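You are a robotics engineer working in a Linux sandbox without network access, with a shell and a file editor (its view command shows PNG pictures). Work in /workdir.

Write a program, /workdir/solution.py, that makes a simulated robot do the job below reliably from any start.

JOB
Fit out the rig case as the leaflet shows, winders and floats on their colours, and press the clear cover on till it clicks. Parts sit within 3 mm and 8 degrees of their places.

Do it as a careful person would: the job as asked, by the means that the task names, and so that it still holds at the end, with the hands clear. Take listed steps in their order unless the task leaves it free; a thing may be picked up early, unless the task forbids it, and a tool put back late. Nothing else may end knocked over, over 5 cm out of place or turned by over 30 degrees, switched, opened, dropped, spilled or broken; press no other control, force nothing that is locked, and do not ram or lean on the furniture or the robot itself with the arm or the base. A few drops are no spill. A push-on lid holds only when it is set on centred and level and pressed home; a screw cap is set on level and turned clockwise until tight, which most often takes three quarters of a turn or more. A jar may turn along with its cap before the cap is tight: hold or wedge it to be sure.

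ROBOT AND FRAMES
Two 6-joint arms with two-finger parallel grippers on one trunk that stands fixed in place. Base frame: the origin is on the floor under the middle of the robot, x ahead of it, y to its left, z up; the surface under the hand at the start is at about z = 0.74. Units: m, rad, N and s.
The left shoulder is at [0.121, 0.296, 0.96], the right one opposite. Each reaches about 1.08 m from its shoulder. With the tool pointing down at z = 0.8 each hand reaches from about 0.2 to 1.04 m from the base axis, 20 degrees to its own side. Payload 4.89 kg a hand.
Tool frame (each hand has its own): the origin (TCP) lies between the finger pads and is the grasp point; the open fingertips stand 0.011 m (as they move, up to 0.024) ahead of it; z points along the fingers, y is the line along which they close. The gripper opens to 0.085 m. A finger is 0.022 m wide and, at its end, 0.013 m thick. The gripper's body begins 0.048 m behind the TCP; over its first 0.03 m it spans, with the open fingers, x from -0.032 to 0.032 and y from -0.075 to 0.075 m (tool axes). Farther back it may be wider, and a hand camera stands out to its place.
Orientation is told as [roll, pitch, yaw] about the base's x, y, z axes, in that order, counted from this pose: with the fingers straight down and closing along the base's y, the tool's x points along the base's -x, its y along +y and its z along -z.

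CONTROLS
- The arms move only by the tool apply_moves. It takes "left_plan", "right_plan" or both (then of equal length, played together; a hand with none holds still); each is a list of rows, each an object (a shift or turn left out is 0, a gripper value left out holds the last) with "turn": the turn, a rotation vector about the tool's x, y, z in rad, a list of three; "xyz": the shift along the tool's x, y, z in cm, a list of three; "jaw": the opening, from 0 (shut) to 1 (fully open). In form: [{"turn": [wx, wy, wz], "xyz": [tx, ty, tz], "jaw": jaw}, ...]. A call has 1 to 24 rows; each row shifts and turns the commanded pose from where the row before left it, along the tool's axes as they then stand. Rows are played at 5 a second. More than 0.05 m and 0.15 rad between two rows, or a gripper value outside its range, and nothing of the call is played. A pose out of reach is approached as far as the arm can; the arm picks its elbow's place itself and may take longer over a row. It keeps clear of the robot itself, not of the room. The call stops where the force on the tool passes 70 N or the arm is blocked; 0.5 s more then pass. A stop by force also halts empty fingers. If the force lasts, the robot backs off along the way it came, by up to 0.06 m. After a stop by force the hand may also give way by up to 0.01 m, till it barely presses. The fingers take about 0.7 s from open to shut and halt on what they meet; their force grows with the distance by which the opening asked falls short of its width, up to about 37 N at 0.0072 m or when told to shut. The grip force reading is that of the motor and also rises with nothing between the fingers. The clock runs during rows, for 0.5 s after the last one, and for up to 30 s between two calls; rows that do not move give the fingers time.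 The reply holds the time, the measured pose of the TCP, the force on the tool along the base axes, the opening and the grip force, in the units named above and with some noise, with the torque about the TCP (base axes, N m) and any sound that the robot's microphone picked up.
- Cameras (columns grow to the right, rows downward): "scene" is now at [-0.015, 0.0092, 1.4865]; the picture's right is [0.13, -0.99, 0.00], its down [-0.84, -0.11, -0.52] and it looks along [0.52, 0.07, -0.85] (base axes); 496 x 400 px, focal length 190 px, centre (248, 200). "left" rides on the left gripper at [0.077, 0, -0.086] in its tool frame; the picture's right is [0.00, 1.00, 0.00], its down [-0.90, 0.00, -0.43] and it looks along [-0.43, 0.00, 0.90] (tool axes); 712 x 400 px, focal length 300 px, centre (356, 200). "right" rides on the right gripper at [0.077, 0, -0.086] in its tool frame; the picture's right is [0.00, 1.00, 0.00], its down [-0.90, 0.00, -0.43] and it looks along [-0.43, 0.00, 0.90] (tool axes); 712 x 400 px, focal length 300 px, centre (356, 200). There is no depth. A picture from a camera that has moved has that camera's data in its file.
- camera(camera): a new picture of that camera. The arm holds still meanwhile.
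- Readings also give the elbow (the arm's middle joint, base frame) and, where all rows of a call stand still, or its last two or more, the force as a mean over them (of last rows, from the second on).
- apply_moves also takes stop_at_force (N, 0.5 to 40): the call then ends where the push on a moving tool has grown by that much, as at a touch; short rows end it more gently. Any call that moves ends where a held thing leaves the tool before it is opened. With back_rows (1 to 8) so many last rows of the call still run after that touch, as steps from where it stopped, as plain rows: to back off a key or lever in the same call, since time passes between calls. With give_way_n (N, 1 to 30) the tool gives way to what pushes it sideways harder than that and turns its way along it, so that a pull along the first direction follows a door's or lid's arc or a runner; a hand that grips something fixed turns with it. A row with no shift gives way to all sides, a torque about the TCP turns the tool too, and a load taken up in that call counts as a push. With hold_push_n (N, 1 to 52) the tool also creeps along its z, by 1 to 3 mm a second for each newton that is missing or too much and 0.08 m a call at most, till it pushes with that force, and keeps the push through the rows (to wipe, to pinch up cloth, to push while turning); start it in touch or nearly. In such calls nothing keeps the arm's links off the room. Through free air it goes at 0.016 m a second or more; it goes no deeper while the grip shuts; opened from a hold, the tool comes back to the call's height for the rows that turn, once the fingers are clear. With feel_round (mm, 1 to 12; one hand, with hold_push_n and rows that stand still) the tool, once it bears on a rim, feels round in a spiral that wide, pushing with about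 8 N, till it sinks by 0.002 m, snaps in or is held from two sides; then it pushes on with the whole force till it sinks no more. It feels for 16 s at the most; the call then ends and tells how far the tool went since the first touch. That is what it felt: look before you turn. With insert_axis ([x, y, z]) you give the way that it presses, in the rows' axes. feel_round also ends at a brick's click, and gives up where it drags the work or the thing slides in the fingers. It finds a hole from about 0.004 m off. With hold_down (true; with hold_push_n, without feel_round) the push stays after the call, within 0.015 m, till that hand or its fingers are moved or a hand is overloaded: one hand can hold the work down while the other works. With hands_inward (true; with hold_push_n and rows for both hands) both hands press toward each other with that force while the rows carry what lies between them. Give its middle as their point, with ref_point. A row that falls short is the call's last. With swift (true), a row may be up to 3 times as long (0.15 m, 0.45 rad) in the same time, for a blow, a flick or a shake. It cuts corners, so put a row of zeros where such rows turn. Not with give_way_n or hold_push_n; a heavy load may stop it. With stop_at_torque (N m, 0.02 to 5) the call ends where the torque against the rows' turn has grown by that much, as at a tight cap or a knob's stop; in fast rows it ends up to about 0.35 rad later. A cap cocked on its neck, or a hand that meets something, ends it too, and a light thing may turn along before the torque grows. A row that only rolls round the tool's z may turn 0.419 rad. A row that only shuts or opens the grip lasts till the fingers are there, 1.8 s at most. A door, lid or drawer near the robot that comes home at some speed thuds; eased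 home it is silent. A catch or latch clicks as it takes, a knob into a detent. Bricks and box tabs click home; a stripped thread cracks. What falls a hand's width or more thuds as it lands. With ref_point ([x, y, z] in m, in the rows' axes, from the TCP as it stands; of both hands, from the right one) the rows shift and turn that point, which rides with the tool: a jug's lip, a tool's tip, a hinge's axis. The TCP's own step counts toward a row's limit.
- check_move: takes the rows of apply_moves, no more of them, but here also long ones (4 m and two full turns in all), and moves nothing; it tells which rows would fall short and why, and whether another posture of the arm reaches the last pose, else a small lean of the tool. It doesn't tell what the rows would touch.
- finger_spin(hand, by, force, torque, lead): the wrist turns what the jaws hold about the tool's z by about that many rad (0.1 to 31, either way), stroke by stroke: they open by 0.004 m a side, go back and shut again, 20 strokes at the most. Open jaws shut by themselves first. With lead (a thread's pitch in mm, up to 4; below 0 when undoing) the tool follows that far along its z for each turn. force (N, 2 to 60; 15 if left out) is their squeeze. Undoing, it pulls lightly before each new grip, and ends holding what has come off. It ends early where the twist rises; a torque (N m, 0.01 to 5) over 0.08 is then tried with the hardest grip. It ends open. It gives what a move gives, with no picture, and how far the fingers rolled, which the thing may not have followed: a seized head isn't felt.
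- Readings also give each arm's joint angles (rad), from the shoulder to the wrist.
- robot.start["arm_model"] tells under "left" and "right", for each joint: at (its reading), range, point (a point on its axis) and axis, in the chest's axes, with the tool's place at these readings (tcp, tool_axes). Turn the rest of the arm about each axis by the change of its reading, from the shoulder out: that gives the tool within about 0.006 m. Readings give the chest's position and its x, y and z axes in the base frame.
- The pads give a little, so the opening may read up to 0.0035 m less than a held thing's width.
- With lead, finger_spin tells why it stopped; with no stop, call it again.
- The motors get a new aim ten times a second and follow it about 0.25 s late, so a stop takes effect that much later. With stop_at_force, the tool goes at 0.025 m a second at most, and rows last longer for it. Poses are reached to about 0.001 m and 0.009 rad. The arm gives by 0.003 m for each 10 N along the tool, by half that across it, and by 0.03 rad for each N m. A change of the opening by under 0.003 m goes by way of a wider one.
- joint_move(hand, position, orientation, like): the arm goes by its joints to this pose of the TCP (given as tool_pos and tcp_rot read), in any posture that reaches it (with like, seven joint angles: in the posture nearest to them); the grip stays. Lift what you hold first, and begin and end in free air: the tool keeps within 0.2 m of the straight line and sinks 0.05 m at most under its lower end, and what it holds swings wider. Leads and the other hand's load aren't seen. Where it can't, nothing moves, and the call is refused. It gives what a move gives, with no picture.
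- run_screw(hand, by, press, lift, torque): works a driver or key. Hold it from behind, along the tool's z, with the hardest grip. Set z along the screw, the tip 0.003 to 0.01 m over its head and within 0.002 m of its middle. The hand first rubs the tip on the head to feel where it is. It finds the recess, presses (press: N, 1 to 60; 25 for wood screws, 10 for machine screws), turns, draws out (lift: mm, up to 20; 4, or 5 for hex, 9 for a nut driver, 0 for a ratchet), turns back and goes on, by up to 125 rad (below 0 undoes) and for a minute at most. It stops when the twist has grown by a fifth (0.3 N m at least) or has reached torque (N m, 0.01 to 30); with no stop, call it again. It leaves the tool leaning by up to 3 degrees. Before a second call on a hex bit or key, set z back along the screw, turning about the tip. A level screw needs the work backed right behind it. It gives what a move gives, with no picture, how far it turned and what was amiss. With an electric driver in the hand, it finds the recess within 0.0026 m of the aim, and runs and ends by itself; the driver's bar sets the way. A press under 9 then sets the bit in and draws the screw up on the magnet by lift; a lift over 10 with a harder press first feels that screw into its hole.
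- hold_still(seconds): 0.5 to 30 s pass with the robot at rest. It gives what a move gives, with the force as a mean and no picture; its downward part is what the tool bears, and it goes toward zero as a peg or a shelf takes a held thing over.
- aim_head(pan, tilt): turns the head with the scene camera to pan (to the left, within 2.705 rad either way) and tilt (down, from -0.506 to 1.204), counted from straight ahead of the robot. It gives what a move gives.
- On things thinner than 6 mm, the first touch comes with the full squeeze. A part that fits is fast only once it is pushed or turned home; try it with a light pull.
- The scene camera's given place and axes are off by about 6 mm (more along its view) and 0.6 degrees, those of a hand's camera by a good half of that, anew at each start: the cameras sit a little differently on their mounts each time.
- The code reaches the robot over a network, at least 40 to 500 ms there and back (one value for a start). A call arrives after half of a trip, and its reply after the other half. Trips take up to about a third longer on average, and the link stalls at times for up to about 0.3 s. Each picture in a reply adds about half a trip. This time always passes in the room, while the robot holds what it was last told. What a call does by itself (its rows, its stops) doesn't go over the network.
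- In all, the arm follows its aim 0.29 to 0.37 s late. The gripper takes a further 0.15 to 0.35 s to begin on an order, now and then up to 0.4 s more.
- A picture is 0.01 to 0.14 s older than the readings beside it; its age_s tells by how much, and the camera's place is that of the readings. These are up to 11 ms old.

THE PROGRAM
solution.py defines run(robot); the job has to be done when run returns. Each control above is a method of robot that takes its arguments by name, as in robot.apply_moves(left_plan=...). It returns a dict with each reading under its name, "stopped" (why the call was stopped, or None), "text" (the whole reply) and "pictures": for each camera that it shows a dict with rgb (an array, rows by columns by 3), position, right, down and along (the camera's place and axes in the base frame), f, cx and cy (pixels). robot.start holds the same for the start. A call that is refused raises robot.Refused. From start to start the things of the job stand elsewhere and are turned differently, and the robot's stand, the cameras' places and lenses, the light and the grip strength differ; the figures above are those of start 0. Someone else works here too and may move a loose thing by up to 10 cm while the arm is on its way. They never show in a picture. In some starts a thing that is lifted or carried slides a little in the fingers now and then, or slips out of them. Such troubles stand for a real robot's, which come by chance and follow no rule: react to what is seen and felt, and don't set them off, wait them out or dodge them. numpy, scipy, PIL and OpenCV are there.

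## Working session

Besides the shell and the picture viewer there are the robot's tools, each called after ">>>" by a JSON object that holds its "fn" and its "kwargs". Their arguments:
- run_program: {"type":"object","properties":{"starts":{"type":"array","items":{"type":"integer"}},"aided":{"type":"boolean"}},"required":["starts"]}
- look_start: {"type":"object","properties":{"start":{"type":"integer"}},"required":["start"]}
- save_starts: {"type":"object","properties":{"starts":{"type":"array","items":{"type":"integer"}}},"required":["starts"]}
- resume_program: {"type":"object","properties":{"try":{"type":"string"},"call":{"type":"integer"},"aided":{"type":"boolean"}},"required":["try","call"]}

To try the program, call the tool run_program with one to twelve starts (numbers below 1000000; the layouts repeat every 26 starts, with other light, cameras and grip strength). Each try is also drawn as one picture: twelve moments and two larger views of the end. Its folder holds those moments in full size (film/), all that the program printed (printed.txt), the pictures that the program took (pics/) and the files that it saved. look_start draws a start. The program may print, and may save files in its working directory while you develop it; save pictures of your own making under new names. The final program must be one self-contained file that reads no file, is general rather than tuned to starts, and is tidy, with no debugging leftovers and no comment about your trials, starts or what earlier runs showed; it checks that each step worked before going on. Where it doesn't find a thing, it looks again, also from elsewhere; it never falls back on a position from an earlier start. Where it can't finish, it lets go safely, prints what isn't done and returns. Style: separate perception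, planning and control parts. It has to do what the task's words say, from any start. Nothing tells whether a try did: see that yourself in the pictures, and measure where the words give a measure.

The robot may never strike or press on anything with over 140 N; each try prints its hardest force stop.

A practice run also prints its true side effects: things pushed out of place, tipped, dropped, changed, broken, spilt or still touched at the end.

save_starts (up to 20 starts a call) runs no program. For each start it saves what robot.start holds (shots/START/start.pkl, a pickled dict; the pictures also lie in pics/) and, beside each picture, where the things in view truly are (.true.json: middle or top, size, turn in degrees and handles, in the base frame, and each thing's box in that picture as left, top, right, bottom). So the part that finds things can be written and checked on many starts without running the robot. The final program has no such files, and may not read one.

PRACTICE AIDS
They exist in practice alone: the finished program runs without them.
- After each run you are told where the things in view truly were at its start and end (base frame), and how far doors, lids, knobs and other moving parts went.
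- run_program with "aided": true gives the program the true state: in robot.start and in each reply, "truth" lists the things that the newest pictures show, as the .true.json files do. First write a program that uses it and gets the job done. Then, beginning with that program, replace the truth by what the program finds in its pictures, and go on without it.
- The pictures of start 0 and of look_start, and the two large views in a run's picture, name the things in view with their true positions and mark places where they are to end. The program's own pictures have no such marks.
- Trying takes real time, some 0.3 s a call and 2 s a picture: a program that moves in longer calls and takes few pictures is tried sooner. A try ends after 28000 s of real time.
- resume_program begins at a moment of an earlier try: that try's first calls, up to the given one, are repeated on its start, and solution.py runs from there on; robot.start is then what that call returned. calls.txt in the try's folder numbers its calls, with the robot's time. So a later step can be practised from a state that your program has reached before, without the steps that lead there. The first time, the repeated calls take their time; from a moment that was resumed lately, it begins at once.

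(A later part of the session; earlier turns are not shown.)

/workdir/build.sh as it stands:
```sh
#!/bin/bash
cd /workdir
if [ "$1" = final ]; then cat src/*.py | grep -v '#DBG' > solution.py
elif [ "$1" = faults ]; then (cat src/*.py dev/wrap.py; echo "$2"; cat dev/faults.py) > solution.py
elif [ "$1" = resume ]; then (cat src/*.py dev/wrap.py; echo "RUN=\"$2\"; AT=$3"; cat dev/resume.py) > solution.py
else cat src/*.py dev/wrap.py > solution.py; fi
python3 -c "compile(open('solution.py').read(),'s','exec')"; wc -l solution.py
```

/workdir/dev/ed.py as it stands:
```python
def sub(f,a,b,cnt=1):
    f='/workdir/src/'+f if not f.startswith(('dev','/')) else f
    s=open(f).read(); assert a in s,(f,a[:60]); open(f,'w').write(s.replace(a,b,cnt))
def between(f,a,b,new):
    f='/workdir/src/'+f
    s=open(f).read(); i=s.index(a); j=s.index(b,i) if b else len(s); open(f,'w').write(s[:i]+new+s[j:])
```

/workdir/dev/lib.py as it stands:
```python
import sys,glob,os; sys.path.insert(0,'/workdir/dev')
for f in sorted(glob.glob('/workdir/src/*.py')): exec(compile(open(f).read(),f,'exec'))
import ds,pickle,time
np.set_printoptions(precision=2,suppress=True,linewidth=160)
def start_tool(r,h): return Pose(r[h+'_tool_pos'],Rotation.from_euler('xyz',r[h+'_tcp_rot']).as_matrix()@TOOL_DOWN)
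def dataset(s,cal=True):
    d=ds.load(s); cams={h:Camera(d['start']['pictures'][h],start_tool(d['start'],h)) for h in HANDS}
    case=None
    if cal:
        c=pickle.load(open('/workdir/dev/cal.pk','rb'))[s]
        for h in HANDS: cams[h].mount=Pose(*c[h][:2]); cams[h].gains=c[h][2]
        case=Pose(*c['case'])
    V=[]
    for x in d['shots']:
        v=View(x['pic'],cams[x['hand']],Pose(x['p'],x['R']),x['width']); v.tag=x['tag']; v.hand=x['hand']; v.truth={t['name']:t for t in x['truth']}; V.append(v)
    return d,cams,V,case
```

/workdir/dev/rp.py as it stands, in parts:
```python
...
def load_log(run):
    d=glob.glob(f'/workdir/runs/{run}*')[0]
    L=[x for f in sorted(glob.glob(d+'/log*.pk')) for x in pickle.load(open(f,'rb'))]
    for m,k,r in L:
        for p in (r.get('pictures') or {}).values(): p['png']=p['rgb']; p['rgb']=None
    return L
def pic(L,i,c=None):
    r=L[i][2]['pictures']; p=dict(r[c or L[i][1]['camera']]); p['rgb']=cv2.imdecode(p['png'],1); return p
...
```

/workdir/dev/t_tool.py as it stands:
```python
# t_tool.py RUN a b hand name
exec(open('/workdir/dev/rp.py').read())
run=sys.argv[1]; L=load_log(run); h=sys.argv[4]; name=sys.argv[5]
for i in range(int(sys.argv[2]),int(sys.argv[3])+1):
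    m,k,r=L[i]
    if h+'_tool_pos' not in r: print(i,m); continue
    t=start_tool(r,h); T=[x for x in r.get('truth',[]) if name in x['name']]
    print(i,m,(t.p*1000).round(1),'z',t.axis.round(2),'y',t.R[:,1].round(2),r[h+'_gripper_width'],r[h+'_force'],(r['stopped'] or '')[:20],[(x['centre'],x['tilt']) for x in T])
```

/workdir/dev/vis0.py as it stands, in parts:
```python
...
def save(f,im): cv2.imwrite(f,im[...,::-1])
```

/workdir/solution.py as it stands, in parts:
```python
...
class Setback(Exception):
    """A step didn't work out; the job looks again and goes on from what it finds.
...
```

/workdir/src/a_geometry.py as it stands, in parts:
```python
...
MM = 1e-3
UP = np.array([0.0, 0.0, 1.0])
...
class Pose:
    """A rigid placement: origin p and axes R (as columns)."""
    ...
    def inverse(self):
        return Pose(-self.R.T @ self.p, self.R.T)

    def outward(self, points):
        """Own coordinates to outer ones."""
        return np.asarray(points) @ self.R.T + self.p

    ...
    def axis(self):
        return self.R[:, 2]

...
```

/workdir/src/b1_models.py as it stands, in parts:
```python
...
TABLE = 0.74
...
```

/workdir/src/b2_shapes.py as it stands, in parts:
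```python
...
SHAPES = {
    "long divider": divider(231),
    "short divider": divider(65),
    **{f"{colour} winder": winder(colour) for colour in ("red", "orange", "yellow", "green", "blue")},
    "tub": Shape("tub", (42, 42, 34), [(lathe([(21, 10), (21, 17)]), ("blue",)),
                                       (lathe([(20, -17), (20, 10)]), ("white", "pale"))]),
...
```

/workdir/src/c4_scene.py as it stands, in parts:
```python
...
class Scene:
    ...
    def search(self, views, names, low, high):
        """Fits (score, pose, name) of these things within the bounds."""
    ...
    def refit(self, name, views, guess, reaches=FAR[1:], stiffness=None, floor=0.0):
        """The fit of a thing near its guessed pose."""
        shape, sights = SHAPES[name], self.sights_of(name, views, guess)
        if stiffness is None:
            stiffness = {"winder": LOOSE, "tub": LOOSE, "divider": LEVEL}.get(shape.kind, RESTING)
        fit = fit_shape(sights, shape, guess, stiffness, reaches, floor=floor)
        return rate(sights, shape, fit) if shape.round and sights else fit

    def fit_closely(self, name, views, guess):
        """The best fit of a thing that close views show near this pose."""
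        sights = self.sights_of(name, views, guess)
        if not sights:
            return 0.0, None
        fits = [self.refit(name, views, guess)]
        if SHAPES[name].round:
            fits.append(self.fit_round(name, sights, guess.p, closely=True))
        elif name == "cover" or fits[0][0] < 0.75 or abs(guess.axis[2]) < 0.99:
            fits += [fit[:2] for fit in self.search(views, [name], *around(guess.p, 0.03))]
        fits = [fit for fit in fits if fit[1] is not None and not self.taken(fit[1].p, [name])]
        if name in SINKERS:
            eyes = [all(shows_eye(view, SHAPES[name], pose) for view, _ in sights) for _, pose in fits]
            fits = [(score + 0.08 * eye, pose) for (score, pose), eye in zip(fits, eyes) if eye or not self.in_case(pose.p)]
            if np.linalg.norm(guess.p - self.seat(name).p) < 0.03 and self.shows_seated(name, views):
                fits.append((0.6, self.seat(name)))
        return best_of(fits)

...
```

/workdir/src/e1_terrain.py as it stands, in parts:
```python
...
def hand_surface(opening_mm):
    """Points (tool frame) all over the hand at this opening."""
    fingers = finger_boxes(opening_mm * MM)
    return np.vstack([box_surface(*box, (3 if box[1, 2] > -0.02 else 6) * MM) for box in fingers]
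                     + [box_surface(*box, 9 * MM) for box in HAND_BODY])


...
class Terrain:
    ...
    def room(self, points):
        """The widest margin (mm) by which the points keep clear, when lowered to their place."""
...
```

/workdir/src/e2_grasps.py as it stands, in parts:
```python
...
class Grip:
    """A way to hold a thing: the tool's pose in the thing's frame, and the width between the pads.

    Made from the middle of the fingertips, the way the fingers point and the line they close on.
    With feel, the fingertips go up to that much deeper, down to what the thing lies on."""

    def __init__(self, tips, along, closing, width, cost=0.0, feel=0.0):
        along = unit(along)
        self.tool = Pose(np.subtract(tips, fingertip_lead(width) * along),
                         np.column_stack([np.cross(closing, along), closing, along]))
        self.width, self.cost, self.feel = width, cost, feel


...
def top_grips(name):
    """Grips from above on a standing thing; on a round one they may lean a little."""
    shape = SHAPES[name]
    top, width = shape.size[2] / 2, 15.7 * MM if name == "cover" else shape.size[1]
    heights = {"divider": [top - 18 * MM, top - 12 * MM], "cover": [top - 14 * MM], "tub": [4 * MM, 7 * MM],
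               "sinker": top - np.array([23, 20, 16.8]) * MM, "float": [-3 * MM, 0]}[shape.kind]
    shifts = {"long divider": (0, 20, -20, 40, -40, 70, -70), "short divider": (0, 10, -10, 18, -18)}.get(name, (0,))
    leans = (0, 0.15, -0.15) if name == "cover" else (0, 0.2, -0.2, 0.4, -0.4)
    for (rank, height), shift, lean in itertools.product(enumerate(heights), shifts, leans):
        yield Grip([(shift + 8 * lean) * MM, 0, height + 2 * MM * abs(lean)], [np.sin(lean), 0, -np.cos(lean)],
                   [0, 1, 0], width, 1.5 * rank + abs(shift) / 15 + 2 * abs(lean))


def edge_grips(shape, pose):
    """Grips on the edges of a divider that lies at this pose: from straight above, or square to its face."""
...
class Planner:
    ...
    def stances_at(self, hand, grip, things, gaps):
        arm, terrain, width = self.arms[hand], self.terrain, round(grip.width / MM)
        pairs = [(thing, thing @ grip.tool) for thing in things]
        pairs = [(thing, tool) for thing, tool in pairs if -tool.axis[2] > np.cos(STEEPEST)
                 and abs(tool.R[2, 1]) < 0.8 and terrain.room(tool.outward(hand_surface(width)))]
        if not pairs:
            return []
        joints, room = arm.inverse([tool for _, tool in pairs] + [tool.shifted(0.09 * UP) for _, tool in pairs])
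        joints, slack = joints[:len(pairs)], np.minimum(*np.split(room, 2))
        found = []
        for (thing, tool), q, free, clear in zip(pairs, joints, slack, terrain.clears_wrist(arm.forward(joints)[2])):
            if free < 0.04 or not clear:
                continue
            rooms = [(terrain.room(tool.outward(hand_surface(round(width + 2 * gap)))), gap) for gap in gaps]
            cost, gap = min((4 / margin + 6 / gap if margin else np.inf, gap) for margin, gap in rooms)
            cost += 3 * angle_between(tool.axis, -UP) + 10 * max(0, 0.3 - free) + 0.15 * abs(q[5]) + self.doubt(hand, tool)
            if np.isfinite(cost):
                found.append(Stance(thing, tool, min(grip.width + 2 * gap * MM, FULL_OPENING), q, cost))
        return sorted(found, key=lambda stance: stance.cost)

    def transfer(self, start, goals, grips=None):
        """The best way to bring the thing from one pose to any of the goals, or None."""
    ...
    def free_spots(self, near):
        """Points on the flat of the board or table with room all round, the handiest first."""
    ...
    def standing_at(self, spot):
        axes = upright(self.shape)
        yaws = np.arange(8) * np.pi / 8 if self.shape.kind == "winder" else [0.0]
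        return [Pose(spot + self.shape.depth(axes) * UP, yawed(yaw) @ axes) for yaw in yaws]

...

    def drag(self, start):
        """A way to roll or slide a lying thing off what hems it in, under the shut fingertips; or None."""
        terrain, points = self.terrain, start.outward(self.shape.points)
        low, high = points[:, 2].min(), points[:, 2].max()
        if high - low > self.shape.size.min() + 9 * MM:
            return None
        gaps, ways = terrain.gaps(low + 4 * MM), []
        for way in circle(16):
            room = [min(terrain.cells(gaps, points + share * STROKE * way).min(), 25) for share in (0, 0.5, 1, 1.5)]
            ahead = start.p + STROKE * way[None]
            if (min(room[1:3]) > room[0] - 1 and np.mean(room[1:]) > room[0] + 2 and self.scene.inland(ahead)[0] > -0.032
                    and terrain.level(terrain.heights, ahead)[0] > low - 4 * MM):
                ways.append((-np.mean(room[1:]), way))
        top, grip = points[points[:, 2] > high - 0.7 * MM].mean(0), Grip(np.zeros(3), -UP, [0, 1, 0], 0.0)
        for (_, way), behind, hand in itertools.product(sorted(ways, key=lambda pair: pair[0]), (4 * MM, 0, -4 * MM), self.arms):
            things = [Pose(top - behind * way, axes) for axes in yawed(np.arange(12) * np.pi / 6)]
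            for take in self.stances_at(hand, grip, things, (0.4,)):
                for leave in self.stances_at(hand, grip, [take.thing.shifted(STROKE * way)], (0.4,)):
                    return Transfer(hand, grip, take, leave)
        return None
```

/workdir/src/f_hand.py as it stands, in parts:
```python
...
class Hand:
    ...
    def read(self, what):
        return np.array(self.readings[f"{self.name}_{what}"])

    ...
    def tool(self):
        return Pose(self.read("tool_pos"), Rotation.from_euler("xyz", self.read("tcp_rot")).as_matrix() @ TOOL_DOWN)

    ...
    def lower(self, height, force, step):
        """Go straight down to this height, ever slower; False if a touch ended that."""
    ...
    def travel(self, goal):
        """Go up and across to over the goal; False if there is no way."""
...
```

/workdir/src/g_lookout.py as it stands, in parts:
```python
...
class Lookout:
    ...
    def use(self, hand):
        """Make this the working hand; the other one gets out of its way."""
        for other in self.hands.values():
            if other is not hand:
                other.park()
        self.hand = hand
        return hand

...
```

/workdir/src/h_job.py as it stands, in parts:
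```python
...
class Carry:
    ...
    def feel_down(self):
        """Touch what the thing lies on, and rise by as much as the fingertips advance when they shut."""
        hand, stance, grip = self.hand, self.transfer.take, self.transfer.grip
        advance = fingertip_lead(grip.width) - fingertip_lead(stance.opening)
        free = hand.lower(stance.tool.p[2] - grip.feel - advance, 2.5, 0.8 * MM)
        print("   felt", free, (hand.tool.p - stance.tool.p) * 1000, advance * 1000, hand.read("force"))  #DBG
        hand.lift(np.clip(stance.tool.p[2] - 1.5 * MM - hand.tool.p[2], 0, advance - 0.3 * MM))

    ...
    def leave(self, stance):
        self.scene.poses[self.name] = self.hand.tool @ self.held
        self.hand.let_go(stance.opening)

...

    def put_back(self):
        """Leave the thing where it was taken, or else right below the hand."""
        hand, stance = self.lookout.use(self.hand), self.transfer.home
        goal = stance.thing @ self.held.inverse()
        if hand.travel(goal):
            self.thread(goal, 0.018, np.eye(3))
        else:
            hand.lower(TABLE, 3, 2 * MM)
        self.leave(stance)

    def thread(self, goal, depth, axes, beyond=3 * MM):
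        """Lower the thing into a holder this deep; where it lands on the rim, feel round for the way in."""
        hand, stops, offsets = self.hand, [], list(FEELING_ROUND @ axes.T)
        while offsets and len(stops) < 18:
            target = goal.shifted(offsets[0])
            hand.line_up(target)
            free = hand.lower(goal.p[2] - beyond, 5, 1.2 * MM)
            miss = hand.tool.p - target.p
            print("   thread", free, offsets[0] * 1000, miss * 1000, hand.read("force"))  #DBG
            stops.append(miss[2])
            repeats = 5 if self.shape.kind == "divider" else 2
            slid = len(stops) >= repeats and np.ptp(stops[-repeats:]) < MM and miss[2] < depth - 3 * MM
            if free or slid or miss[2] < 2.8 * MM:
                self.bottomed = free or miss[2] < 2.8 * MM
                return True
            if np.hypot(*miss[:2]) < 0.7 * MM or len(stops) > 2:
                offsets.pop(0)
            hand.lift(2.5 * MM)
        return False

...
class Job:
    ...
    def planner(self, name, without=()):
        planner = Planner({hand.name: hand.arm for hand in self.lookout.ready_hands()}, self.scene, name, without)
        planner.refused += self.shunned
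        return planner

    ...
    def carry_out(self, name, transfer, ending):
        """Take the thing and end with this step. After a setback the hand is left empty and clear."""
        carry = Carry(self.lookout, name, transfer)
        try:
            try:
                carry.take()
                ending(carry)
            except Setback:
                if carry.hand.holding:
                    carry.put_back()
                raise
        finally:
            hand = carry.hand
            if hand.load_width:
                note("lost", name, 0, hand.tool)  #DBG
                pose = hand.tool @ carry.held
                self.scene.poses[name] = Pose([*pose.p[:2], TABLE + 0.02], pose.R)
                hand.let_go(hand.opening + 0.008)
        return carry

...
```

```bash
cd /workdir && python3 dev/t_tool.py 027_start214 675 687 left "white float"; python3 - <<'E'
exec(open('/workdir/dev/rp.py').read())
L=load_log('027_start214'); 
from PIL import Image
Image.fromarray(np.hstack([pic(L,i)['rgb'][100:,156:556] for i in (681,684)])).save('v/a.png')
E
grep -v "^left_\|^right_" runs/027_start214/log.txt | awk '/\[896\] examine white float/{f=1} f' | grep -v "^  \[[0-9]*\] case\|rival\|seated\|eye" | cut -c1-150 | head -40
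```

```text
675 apply_moves [202.9 180.4 787.1] z [-0.19  0.06 -0.98] y [0.32 0.95 0.  ] 0.043 [-1.3, -0.4, 0.7]  [([0.199, 0.183, 0.767], 0)]
676 apply_moves [202.9 180.4 787.2] z [-0.19  0.06 -0.98] y [ 0.32  0.95 -0.  ] 0.0248 [0.4, 0.3, -0.8]  [([0.199, 0.182, 0.767], 0)]
677 apply_moves [201.4 180.6 879.4] z [-0.19  0.06 -0.98] y [0.32 0.95 0.  ] 0.0248 [0.1, 0.3, -0.2]  [([0.198, 0.182, 0.859], 0)]
678 check_move
679 check_move
680 apply_moves [ 262.9 -337.7  878.9] z [-0.16 -0.09 -0.98] y [-0.46  0.89 -0.01] 0.0248 [0.2, -0.4, -0.8]  [([0.26, -0.34, 0.859], 1)]
681 apply_moves [ 249.  -360.2  877.2] z [-0.17 -0.1  -0.98] y [-0.5   0.87 -0.  ] 0.0248 [-0.5, -0.5, -0.5]  [([0.246, -0.362, 0.857], 0)]
682 camera
683 apply_moves [ 248.2 -360.1  878.1] z [-0.17 -0.1  -0.98] y [-0.5   0.87  0.  ] 0.0248 [-0.1, 0.2, -0.2]  [([0.245, -0.362, 0.858], 0)]
684 apply_moves [ 247.4 -360.8  812. ] z [-0.18 -0.1  -0.98] y [-0.5   0.87  0.  ] 0.0245 [-0.2, 0.4, 0.0]  [([0.255, -0.357, 0.788], 15)]
685 camera
686 apply_moves [ 247.7 -361.3  809.8] z [-0.17 -0.1  -0.98] y [-0.5   0.87  0.  ] 0.0245 [0.1, -0.1, 0.6] stopped in row 6 (le [([0.255, -0.357, 0.786], 14)]
687 apply_moves [ 247.6 -360.4  811.7] z [-0.18 -0.1  -0.98] y [-0.5   0.87  0.  ] 0.0245 [0.0, -0.2, -0.4]  [([0.255, -0.356, 0.788], 15)]
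  [896] examine white float 0.56 at [184.8 143.  752.4] tilt 90.0 yaw -14.4 | err [-0.2  1.   0.4] true tilt 90 yaw 62.0
   plan right 12.1 2.0 refused 2
   plan right 13.5 3.0 refused 1
   plan left 11.8 2.0 refused 2
   plan left 13.4 3.0 refused 1
   plan right 15.7 3.0 refused 2
   plan right 15.8 2.0 refused 1
   plan right 11.0 3.5 refused 1
   plan left 10.6 3.5 refused 1
   plan right 13.1 3.5 refused 1
   plan left 13.5 3.5 refused 1
   plan right 20.9 10.466666666666667 refused 1
   plan right 21.0 10.466666666666667 refused 1
   plan right 21.0 10.466666666666667 refused 1
   plan right 21.0 10.466666666666667 refused 1
white float: the fingers can't get at it
  [1000] examine small sinker 0.72 at [458.1 205.  766.9] tilt 6.5 yaw 10.0 | err [ 0.1  0.  -0.1] true tilt 0 yaw 34.0
small sinker: the fingers can't get at it
  [1009] examine white float 0.54 at [185.  143.2 752.4] tilt 90.0 yaw -15.5 | err [0.  1.2 0.4] true tilt 90 yaw 62.0
   plan right 12.1 2.0 refused 2
   plan right 13.5 3.0 refused 1
   plan left 11.8 2.0 refused 2
   plan left 13.4 3.0 refused 1
   plan right 15.7 3.0 refused 2
   plan right 15.8 2.0 refused 1
   plan right 11.0 3.5 refused 1
   plan left 10.6 3.5 refused 1
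   plan right 13.0 3.5 refused 1
   plan left 13.5 3.5 refused 1
   plan right 20.9 10.466666666666667 refused 1
   plan right 21.0 10.466666666666667 refused 1
   plan right 21.0 10.466666666666667 refused 1
   plan right 21.0 10.466666666666667 refused 1
white float: the fingers can't get at it
Not in place: small sinker, white float, cover
 cpu 925Traceback (most recent call last):
  File "<stdin>", line 4, in <module>
  File "<string>", line 9, in pic
KeyError: 'camera'
```

View /workdir/v/a.png

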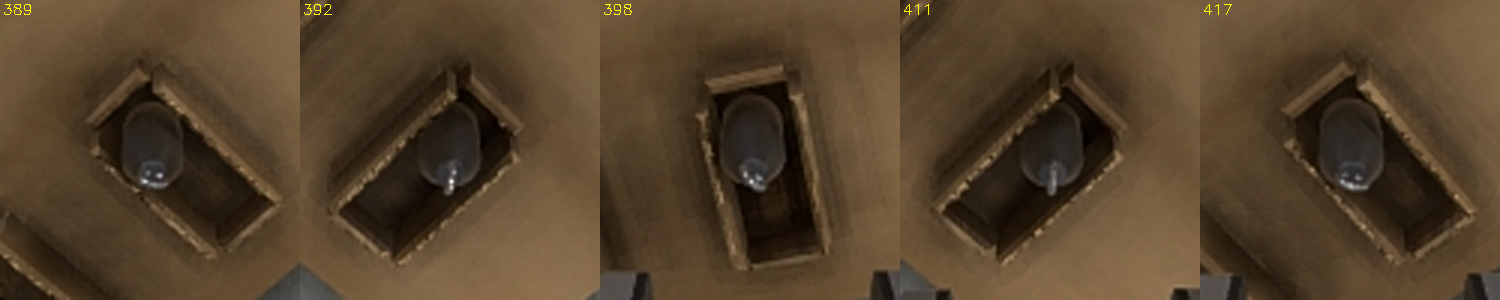

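```bash
cd /workdir && python3 - <<'E'
exec(open('/workdir/dev/rp.py').read())
L=load_log('027_start214'); 
from PIL import Image
Image.fromarray(np.hstack([pic(L,i)['rgb'][50:,106:606] for i in (682,685)])).save('v/a.png')
for i in (681,683,684): print(L[i][2]['text'][:300].replace('\n',' | '), len(L[i][1]['left_plan']))
E
```

```text
time: 1221.1 | left_tool_pos: [0.249, -0.3602, 0.8772] | left_tcp_rot: [-0.004, 0.196, 0.522] | left_force: [-0.5, -0.5, -0.5] | left_mean force: [-0.14, -0.37, 0.19] | left_torque: [-0.01, -0.04, 0.02] | left_gripper_width: 0.0248 | left_gripper_force: 27.1 | left_joint angles: [1.107, 0.82, 0.0, 1.107, 1.943, 1.3 3
time: 1223.5 | left_tool_pos: [0.2482, -0.3601, 0.8781] | left_tcp_rot: [0.002, 0.201, 0.524] | left_force: [-0.1, 0.2, -0.2] | left_torque: [0.01, 0.01, 0.0] | left_gripper_width: 0.0248 | left_gripper_force: 27.1 | left_joint angles: [1.105, 0.82, 0.0, 1.103, 1.934, 1.37, 1.63] | left_elbow: [0.1922, 0.1374, 1.25 2
time: 1228.1 | left_tool_pos: [0.2474, -0.3608, 0.812] | left_tcp_rot: [0.002, 0.203, 0.524] | left_force: [-0.2, 0.4, 0.0] | left_torque: [0.01, 0.01, -0.01] | left_gripper_width: 0.0245 | left_gripper_force: 26.7 | left_joint angles: [1.107, 0.892, 0.0, 1.154, 2.056, 1.37, 1.63] | left_elbow: [0.2033, 0.1243, 1.2 18
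```

View /workdir/v/a.png

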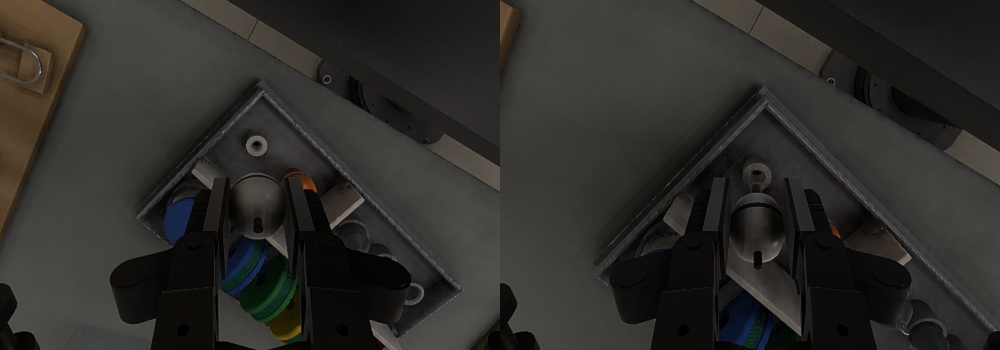

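```bash
cd /workdir && python3 - <<'E'
import glob,re,numpy as np,collections
for d in sorted(glob.glob('runs/02[0-7]*')):
    try: L=open(d+'/log.txt').read().split('\n')
    except: continue
    for i,l in enumerate(L):
        m=re.match(r'\s+\[(\d+)\] (examine) (.*) (\d.\d\d) at \[(.*)\] tilt (\S+) yaw (\S+) \| err \[(.*)\] true tilt (\S+) yaw (\S+)',l)
        if not m or not re.search('sinker|float|tub',m[3]): continue
        e=np.array(m[8].split(),float); t=float(m[6]); T=float(m[9])
        if np.linalg.norm(e)<6 and (0.5<t<25 or 1<T<25) and float(m[4])>0.42: print(d[5:],m[1],m[3],m[4],t,T)
E
```

```text
020_start29 105 orange float 0.75 2.1 0.0
020_start29 173 tub 0.79 1.0 0.0
020_start33 358 tub 0.82 13.6 15.0
021_start114 73 tub 0.87 1.2 0.0
021_start114 95 tub 0.84 0.9 0.0
021_start114 195 tub 0.85 0.7 0.0
021_start114 314 white float 0.69 2.6 0.0
021_start115 73 small sinker 0.72 5.0 0.0
021_start115 198 large sinker 0.64 1.8 0.0
021_start118 225 tub 0.87 1.1 0.0
021_start120 77 tub 0.80 0.6 0.0
021_start120 112 tub 0.81 1.0 0.0
021_start120 217 white float 0.82 1.1 0.0
021_start122 199 medium sinker 0.68 2.9 0.0
021_start122 298 large sinker 0.61 2.1 0.0
021_start122 325 orange float 0.79 0.6 0.0
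021_start122 593 large sinker 0.64 1.6 0.0
021_start129 270 tub 0.85 0.8 0.0
021_start129 343 tub 0.82 0.8 0.0
021_start129 390 medium sinker 0.72 4.7 0.0
021_start129 464 white float 0.71 1.5 0.0
021_start129 486 white float 0.61 5.8 6.0
022_start133 368 medium sinker 0.85 2.2 0.0
022_start133 398 large sinker 0.86 1.6 0.0
022_start133 462 white float 0.74 1.5 0.0
022_start135 279 tub 0.86 23.6 23.0
022_start136 327 tub 0.85 0.9 0.0
022_start136 449 white float 0.59 3.3 0.0
022_start137 275 tub 0.90 23.3 23.0
022_start137 419 white float 0.85 0.7 0.0
022_start139 379 tub 0.83 1.0 0.0
022_start139 611 white float 0.78 3.0 0.0
022_start140 269 tub 0.86 0.8 0.0
022_start140 406 white float 0.72 1.7 0.0
022_start142 304 tub 0.88 0.7 0.0
022_start143 292 tub 0.81 1.4 0.0
022_start143 448 white float 0.79 0.6 0.0
022_start146 311 tub 0.84 0.9 0.0
022_start148 274 tub 0.87 1.4 0.0
022_start150 491 tub 0.83 1.7 0.0
023_start157 395 tub 0.83 0.7 0.0
023_start158 285 tub 0.81 16.1 15.0
023_start164 274 tub 0.88 16.9 16.0
023_start171 334 tub 0.81 0.6 0.0
023_start171 622 white float 0.84 0.8 0.0
023_start173 397 tub 0.79 1.0 0.0
023_start173 591 medium sinker 0.65 5.0 0.0
023_start173 624 large sinker 0.67 1.8 0.0
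023_start175 305 tub 0.88 15.8 16.0
023_start175 478 large sinker 0.81 1.0 0.0
023_start177 483 white float 0.85 1.1 0.0
023_start178 320 tub 0.52 4.7 0.0
023_start178 554 tub 0.51 3.4 0.0
023_start179 389 medium sinker 0.77 3.5 0.0
023_start180 339 tub 0.81 0.8 0.0
023_start180 476 orange float 0.84 0.8 0.0
023_start180 504 white float 0.80 2.4 0.0
023_start181 309 tub 0.85 1.7 0.0
023_start181 367 medium sinker 0.68 2.7 0.0
023_start181 396 large sinker 0.77 1.7 0.0
023_start181 454 white float 0.75 1.7 0.0
024_start136 299 tub 0.83 1.1 0.0
024_start136 358 medium sinker 0.67 3.7 0.0
024_start136 447 white float 0.58 2.7 0.0
024_start140 308 tub 0.86 0.9 0.0
024_start140 390 large sinker 0.70 1.1 0.0
024_start140 446 white float 0.75 2.6 0.0
024_start141 458 white float 0.79 2.4 0.0
024_start150 286 tub 0.85 1.8 0.0
024_start173 305 tub 0.78 1.0 0.0
024_start173 480 medium sinker 0.71 4.7 0.0
024_start173 725 large sinker 0.66 1.8 0.0
024_start178 326 tub 0.74 2.0 0.0
024_start178 882 white float 0.84 1.1 0.0
024_start179 352 tub 0.83 1.2 0.0
024_start179 384 tub 0.75 4.3 0.0
024_start180 521 white float 0.81 2.4 0.0
025_start180 166 white float 0.82 2.3 0.0
027_start208 289 tub 0.87 2.0 0.0
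027_start208 348 medium sinker 0.85 1.7 0.0
027_start208 441 white float 0.69 2.9 0.0
027_start209 347 tub 0.86 1.5 0.0
027_start210 310 tub 0.87 15.7 15.0
027_start211 330 tub 0.82 0.8 0.0
027_start211 384 medium sinker 0.86 3.5 0.0
027_start211 413 large sinker 0.88 1.8 0.0
027_start211 471 white float 0.72 2.5 0.0
027_start213 325 tub 0.83 23.3 23.0
027_start213 518 white float 0.77 2.5 0.0
027_start213 572 white float 0.79 4.2 0.0
027_start214 554 small sinker 0.69 6.5 0.0
027_start214 869 small sinker 0.70 6.5 0.0
027_start214 1000 small sinker 0.72 6.5 0.0
027_start215 294 tub 0.89 23.1 23.0
027_start216 308 tub 0.86 16.6 16.0
027_start216 534 orange float 0.76 4.6 0.0
027_start217 339 tub 0.84 0.8 0.0
027_start217 369 small sinker 0.70 3.9 0.0
027_start217 510 white float 0.80 2.2 0.0
```

```bash
cd /workdir && python3 - <<'E'
exec(open('dev/ed.py').read())
sub('c4_scene.py','''        fits = [self.refit(name, views, guess)]
        if SHAPES[name].round:''','''        stands = SHAPES[name].kind in ("sinker", "float") and guess.axis[2] > 0.99
        fits = [self.refit(name, views, Pose(guess.p) if stands else guess)]
        if SHAPES[name].round:''')
sub('e2_grasps.py','''    With feel, the fingertips go up to that much deeper, down to what the thing lies on."""

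    def __init__(self, tips, along, closing, width, cost=0.0, feel=0.0):''','''    With feel, the fingertips go up to that much deeper, down to what the thing lies on or stands between.
    The fingers open by no more than the gap (mm) on each side."""

    def __init__(self, tips, along, closing, width, cost=0.0, feel=0.0, gap=np.inf):''')
sub('e2_grasps.py','self.width, self.cost, self.feel = width, cost, feel','self.width, self.cost, self.feel, self.gap = width, cost, feel, gap')
sub('e2_grasps.py','np.array([23, 20, 16.8]) * MM','np.array([23, 20]) * MM')
sub('e2_grasps.py','''                   [0, 1, 0], width, 1.5 * rank + abs(shift) / 15 + 2 * abs(lean))
''','''                   [0, 1, 0], width, 1.5 * rank + abs(shift) / 15 + 2 * abs(lean))
    if shape.kind == "sinker":
        yield Grip([0, 0, top - 16.8 * MM], -UP, [0, 1, 0], width, 3.0, feel=1.5 * MM, gap=2.5)
''')
sub('e2_grasps.py','''            rooms = [(terrain.room(tool.outward(hand_surface(round(width + 2 * gap)))), gap) for gap in gaps]
''','''            rooms = [(terrain.room(tool.outward(hand_surface(round(width + 2 * gap)))), gap)
                     for gap in gaps if gap <= grip.gap]
''')
sub('e2_grasps.py','''    def drag(self, start):''','''    def refuge(self, transfer):
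        """Where to leave the thing if its transfer fails. A round one may roll, so that is well within the table."""
        spots = self.free_spots((self.scene.board.p + self.scene.case.p) / 2)[:6] if self.shape.round else []
        stances = (stance for spot in spots if np.linalg.norm(spot - transfer.leave.thing.p) > 0.05
                   for stance in self.stances(transfer.hand, transfer.grip, self.standing_at(spot), self.LEAVE_GAPS))
        return next(stances, transfer.home)

    def drag(self, start):''')
between('h_job.py','    def put_back(self):','    def thread(','''    def put_back(self, stances):
        """Leave the thing at the first of these stances that the hand gets to, or else right below the hand."""
        hand = self.lookout.use(self.hand)
        for stance in stances:
            goal = stance.thing @ self.held.inverse()
            if hand.travel(goal):
                self.thread(goal, 0.018, np.eye(3))
                break
        else:
            hand.lower(TABLE, 3, 2 * MM)
        self.leave(stance)

''')
sub('h_job.py','carry.put_back()','carry.put_back([self.planner(name).refuge(carry.transfer), carry.transfer.home])')
E
cat src/e1_terrain.py; cat dev/t_ex.py; cat dev/faults.py; cat dev/resume.py; cat dev/dump.py
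```

```text
# ---------------------------------------------------------------- planning: free room

HAND_BODY = np.array([((-32, -45, -100), (32, 45, -48)), ((-52, -17, -116), (-30, 17, -79)),
                      ((30, -16, -116), (97, 16, -82)), ((-36, -36, -200), (36, 36, -100))]) * MM
WRIST_RADIUS = 0.07


def box_surface(low, high, spacing):
    lines = [np.linspace(a, b, int(np.ceil((b - a) / spacing)) + 1) for a, b in zip(low, high)]
    points = np.stack(np.meshgrid(*lines), -1).reshape(-1, 3)
    return points[(np.isclose(points, low) | np.isclose(points, high)).any(1)]


@functools.cache
def hand_surface(opening_mm):
    """Points (tool frame) all over the hand at this opening."""
    fingers = finger_boxes(opening_mm * MM)
    return np.vstack([box_surface(*box, (3 if box[1, 2] > -0.02 else 6) * MM) for box in fingers]
                     + [box_surface(*box, 9 * MM) for box in HAND_BODY])


def hand_corners(opening):
    return np.vstack([box_corners(*box) for box in (*finger_boxes(opening), *HAND_BODY)])


def leaflet_bodies(leaflet):
    """Convex bodies round the leaning leaflet, and round the room beside and behind it, which is not looked at."""
    bodies = []
    for share in np.arange(0, 1, 0.02) if leaflet is not None else ():
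        left, right = (LEAFLET_WIDTH / 2 + (0.008 if share < limit else 0.8) for limit in (0.9, 0.3))
        bodies.append(leaflet.outward(box_corners((-left, share * LEAFLET_DEPTH - 0.003, 0),
                                                  (right, LEAFLET_DEPTH + 0.1, (share + 0.02) * LEAFLET_HEIGHT))))
    return bodies


def obstacles(scene, without):
    """Convex bodies round all that is known to stand on the table."""
    bodies = [*map(scene.case.outward, CASE_BODIES), *map(scene.board.outward, BOARD_BODIES), *scene.bodies(without)]
    if "cover" in scene.poses and "cover" not in without:
        bodies.append(scene.poses["cover"].outward(COVER_BLOCK))
    return bodies + leaflet_bodies(scene.leaflet)


class Terrain:
    """How high things stand on the table, in mm on a 1 mm grid, widened by each of the margins."""

    CORNER, CELLS = np.array([-0.1, -0.9]), (1800, 1400)
    MARGINS = (1, 2, 3, 5, 8)

    def __init__(self, bodies):
        heights = np.zeros(self.CELLS, np.uint8)
        for corners in sorted(bodies, key=lambda corners: corners[:, 2].max()):
            hull = cv2.convexHull(np.round((corners[:, :2] - self.CORNER) / MM).astype(np.int32))
            cv2.fillConvexPoly(heights, hull, int(np.clip((corners[:, 2].max() - TABLE) / MM + 0.5, 0, 255)))
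        self.heights = heights
        self.widened = [cv2.dilate(heights, cv2.getStructuringElement(cv2.MORPH_ELLIPSE, (2 * margin + 1,) * 2))
                        for margin in self.MARGINS]
        self.coarse = cv2.dilate(heights, np.ones((2 * int(WRIST_RADIUS / MM),) * 2, np.uint8))

    def cells(self, grid, points):
        columns, rows = np.moveaxis(np.round((points[..., :2] - self.CORNER) / MM).astype(int), -1, 0)
        return grid[rows.clip(0, self.CELLS[0] - 1), columns.clip(0, self.CELLS[1] - 1)]

    def level(self, heights, points):
        return TABLE + MM * self.cells(heights, points)

    def room(self, points):
        """The widest margin (mm) by which the points keep clear, when lowered to their place."""
        points = points[points[:, 2] < self.level(self.widened[-1], points) + 0.8 * MM]
        room = 0
        for margin, heights in zip(self.MARGINS, self.widened):
            if (points[:, 2] < self.level(heights, points) + 0.8 * MM).any():
                break
            room = margin
        return room

    def lift_over(self, points):
        """How much higher the points have to be to pass well over everything."""
        return (self.level(self.coarse, points) + 0.02 - points[:, 2]).max()

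    def gaps(self, height):
        """For each cell, how far (mm) it is to the nearest thing that stands higher than this."""
        return cv2.distanceTransform((TABLE + MM * self.heights <= height).astype(np.uint8), cv2.DIST_L2, 5)

    def clears_wrist(self, joints):
        """For rows of joint points: whether forearm and wrist stay over everything."""
        points = np.concatenate([joints[:, 3:], (joints[:, 2:3] + joints[:, 3:4]) / 2], 1)
        return (points[..., 2] - WRIST_RADIUS > self.level(self.coarse, points)).all(1)
exec(open('/workdir/dev/ex.py').read())
import re
for run in sys.argv[2:]:
    for e in examines(run):
        if not re.search(sys.argv[1],e['name']) or not e['truth']: continue
        t0=time.time(); s,p=e['sc'].fit_closely(e['name'],e['views'](),e['guess']); t=e['truth']
        f=lambda s,p: f"{s:.2f} {((p.p-t['centre'])*1000).round(1)} tilt {np.degrees(np.arccos(p.axis[2].clip(-1,1))):.0f}" if p else 'none'
        print(run[-2:],e['i'],e['name'][:6],f(s,p),'| was',f(e['got'][0],e['pose']),'| tt',t['tilt'],round(time.time()-t0))


import os, re
_start = int(re.findall(r"start(\d+)", os.getcwd())[-1])
_rng = np.random.default_rng(_start)
_plan = FAULTS.get(_start % 26, FAULTS.get("all", {}))
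_todo = {k: list(v) for k, v in _plan.items() if v}
_insert, _fit_part = Carry.insert, Job.fit_part
def _drop(self):
    kind = (_todo.get(self.name) or [None]).pop(0)
    if kind is None: return _insert(self)
    hand, scene = self.hand, self.scene
    seat = self.transfer.leave.tool; take = self.transfer.home.tool
    if kind == "lift": goal = take.shifted([*_rng.uniform(-0.006, 0.006, 2), 0])
    elif kind == "way": goal = Pose(take.p + _rng.uniform(0.15, 0.6) * (seat.p - take.p), (take if _rng.random() < 0.5 else seat).R)
    elif kind == "case": goal = Pose(seat.p + _rng.uniform(0.0, 0.06) * unit(take.p - seat.p), seat.R)
    elif kind == "over": goal = seat
    hand.travel(goal.nudged(np.r_[0, 0, 0, _rng.uniform(-0.04, 0.04, 3)]))
    print(f"  [{_T['n']}] DROP", kind, self.name)
    hand.set_opening(min(hand.opening + 0.012, 0.085)); hand.play([{"jaw": 0}, {}])
    raise Setback("dropped for practice")
Carry.insert = _drop
def _only(self, name):
    only = _plan.get("only", ONLY)
    if only is None or name in only: _fit_part(self, name)
Job.fit_part = _only
_advance, _do = Job.advance, Job.do
_drags = list(_plan.get("drag", []))
def _adv(self, name):
    if name in _drags:
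        _drags.remove(name); ok = self.drag_clear(self.planner(name)); print(f"  [{_T['n']}] FORCED drag", name, ok)
        if ok: return True
    return _advance(self, name)
Job.advance = _adv
def _do2(self):
    if _plan.get("only", ONLY) == ["cover"]:
        self.lookout.get_bearings(); _fit_part(self, "cover")
    else: _do(self)
Job.do = _do2

def _bearings(self):
    D = pickle.load(open(f"/workdir/dev/ex_{RUN}.pk", "rb")); d = min(D["ex"], key=lambda e: abs(e["i"] - AT))["scene"]
    f = lambda p: p and Pose(*p); sc = self.scene
    sc.case, sc.board, sc.leaflet = f(d["case"]), f(d["board"]), f(d["leaflet"])
    sc.poses = {k: f(v) for k, v in d["poses"].items()}; sc.seats = {k: f(v) for k, v in d["seats"].items()}; sc.seated = set(d["seated"])
    e = min(D["ex"], key=lambda e: abs(e["i"] - AT)); sc.poses[e["name"]] = Pose(*e["guess"])
    for h, (p, R, g) in D["cams"].items():
        hand = self.hands[h]; hand.camera.mount = Pose(p, R); hand.camera.gains = g; self.calibrated[h] = hand
        hand.skyline = Terrain(leaflet_bodies(sc.leaflet))
    self.hands["left"].play([{}])
    for hand in self.hands.values(): hand.aim = Aim(hand.tool)
    return True
Lookout.get_bearings = _bearings
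_init = _Rec.__init__
def _init2(s, r):
    _init(s, r); st = dict(pickle.load(open(f"/workdir/runs/{RUN}/log0000.pk", "rb"))[0][2])
    st["pictures"] = {c: {**p, "rgb": cv2.imdecode(p["rgb"], 1)} for c, p in st["pictures"].items()}; s.start = st
_Rec.__init__ = _init2
# dump.py RUN : replay with the run's own solution and pickle every examine's views and scene
import sys,os,glob,pickle,copy
run=sys.argv[1]; d=glob.glob(f'/workdir/runs/{run}*')[0]; src=open(sys.argv[2]).read()
_rp=open('/workdir/dev/rp.py').read(); os.chdir(d); _RUN=run
exec(src); exec(_rp[_rp.index('def load_log'):_rp.index('_w=open')]); exec(_rp[_rp.index('class Done'):_rp.index('def reading')])
def plain(sc):
    f=lambda p: p and (p.p,p.R)
    return dict(case=f(sc.case),board=f(sc.board),leaflet=f(sc.leaflet),poses={k:f(v) for k,v in sc.poses.items()},seats={k:f(v) for k,v in sc.seats.items()},seated=set(sc.seated))
out=[]; _fc=Scene.fit_closely
def fc(self,name,views,guess):
    r=_fc(self,name,views,guess); out.append(dict(i=_T['n'],name=name,scene=plain(self),guess=(guess.p,guess.R),got=(r[0],r[1] and (r[1].p,r[1].R)),truth=_truth.get(name))); return r
Scene.fit_closely=fc
print=lambda *a,**k:None
job,L=replay(_RUN,int(sys.argv[3]) if len(sys.argv)>3 else None)
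pickle.dump(dict(ex=out,cams={h:(c.camera.mount.p,c.camera.mount.R,c.camera.gains) for h,c in job.hands.items()}),open(f'/workdir/dev/ex_{_RUN}.pk','wb'))
sys.stdout.write(f'{_RUN} {len(out)} {_T["n"]} of {len(L)}\n')
```

```bash
cd /workdir && python3 - <<'E'
exec(open('dev/ed.py').read())
sub('h_job.py','self.thread(goal, 0.018, np.eye(3))','self.thread(goal, 0.018 if stance is self.transfer.home else 0.04, np.eye(3))')
sub('h_job.py','0, advance - 0.3 * MM))','0, max(advance - 0.3 * MM, 0)))')
sub('dev/faults.py','''    if kind == "lift":''','''    if kind == "keep":
        hand.travel(seat); print(f"  [{_T['n']}] DROP keep", self.name); raise Setback("kept for practice")
    if kind == "lift":''')
E
./build.sh faults 'ONLY=None; FAULTS={6:{"only":["small sinker","white float"],"white float":["keep"]},"all":{"only":["red winder","tub","large sinker","orange float"],"red winder":["keep"],"tub":["keep"],"large sinker":["keep"],"orange float":["keep"]}}' && cp solution.py dev/sol_028.py
```

```text
2563 solution.py
```

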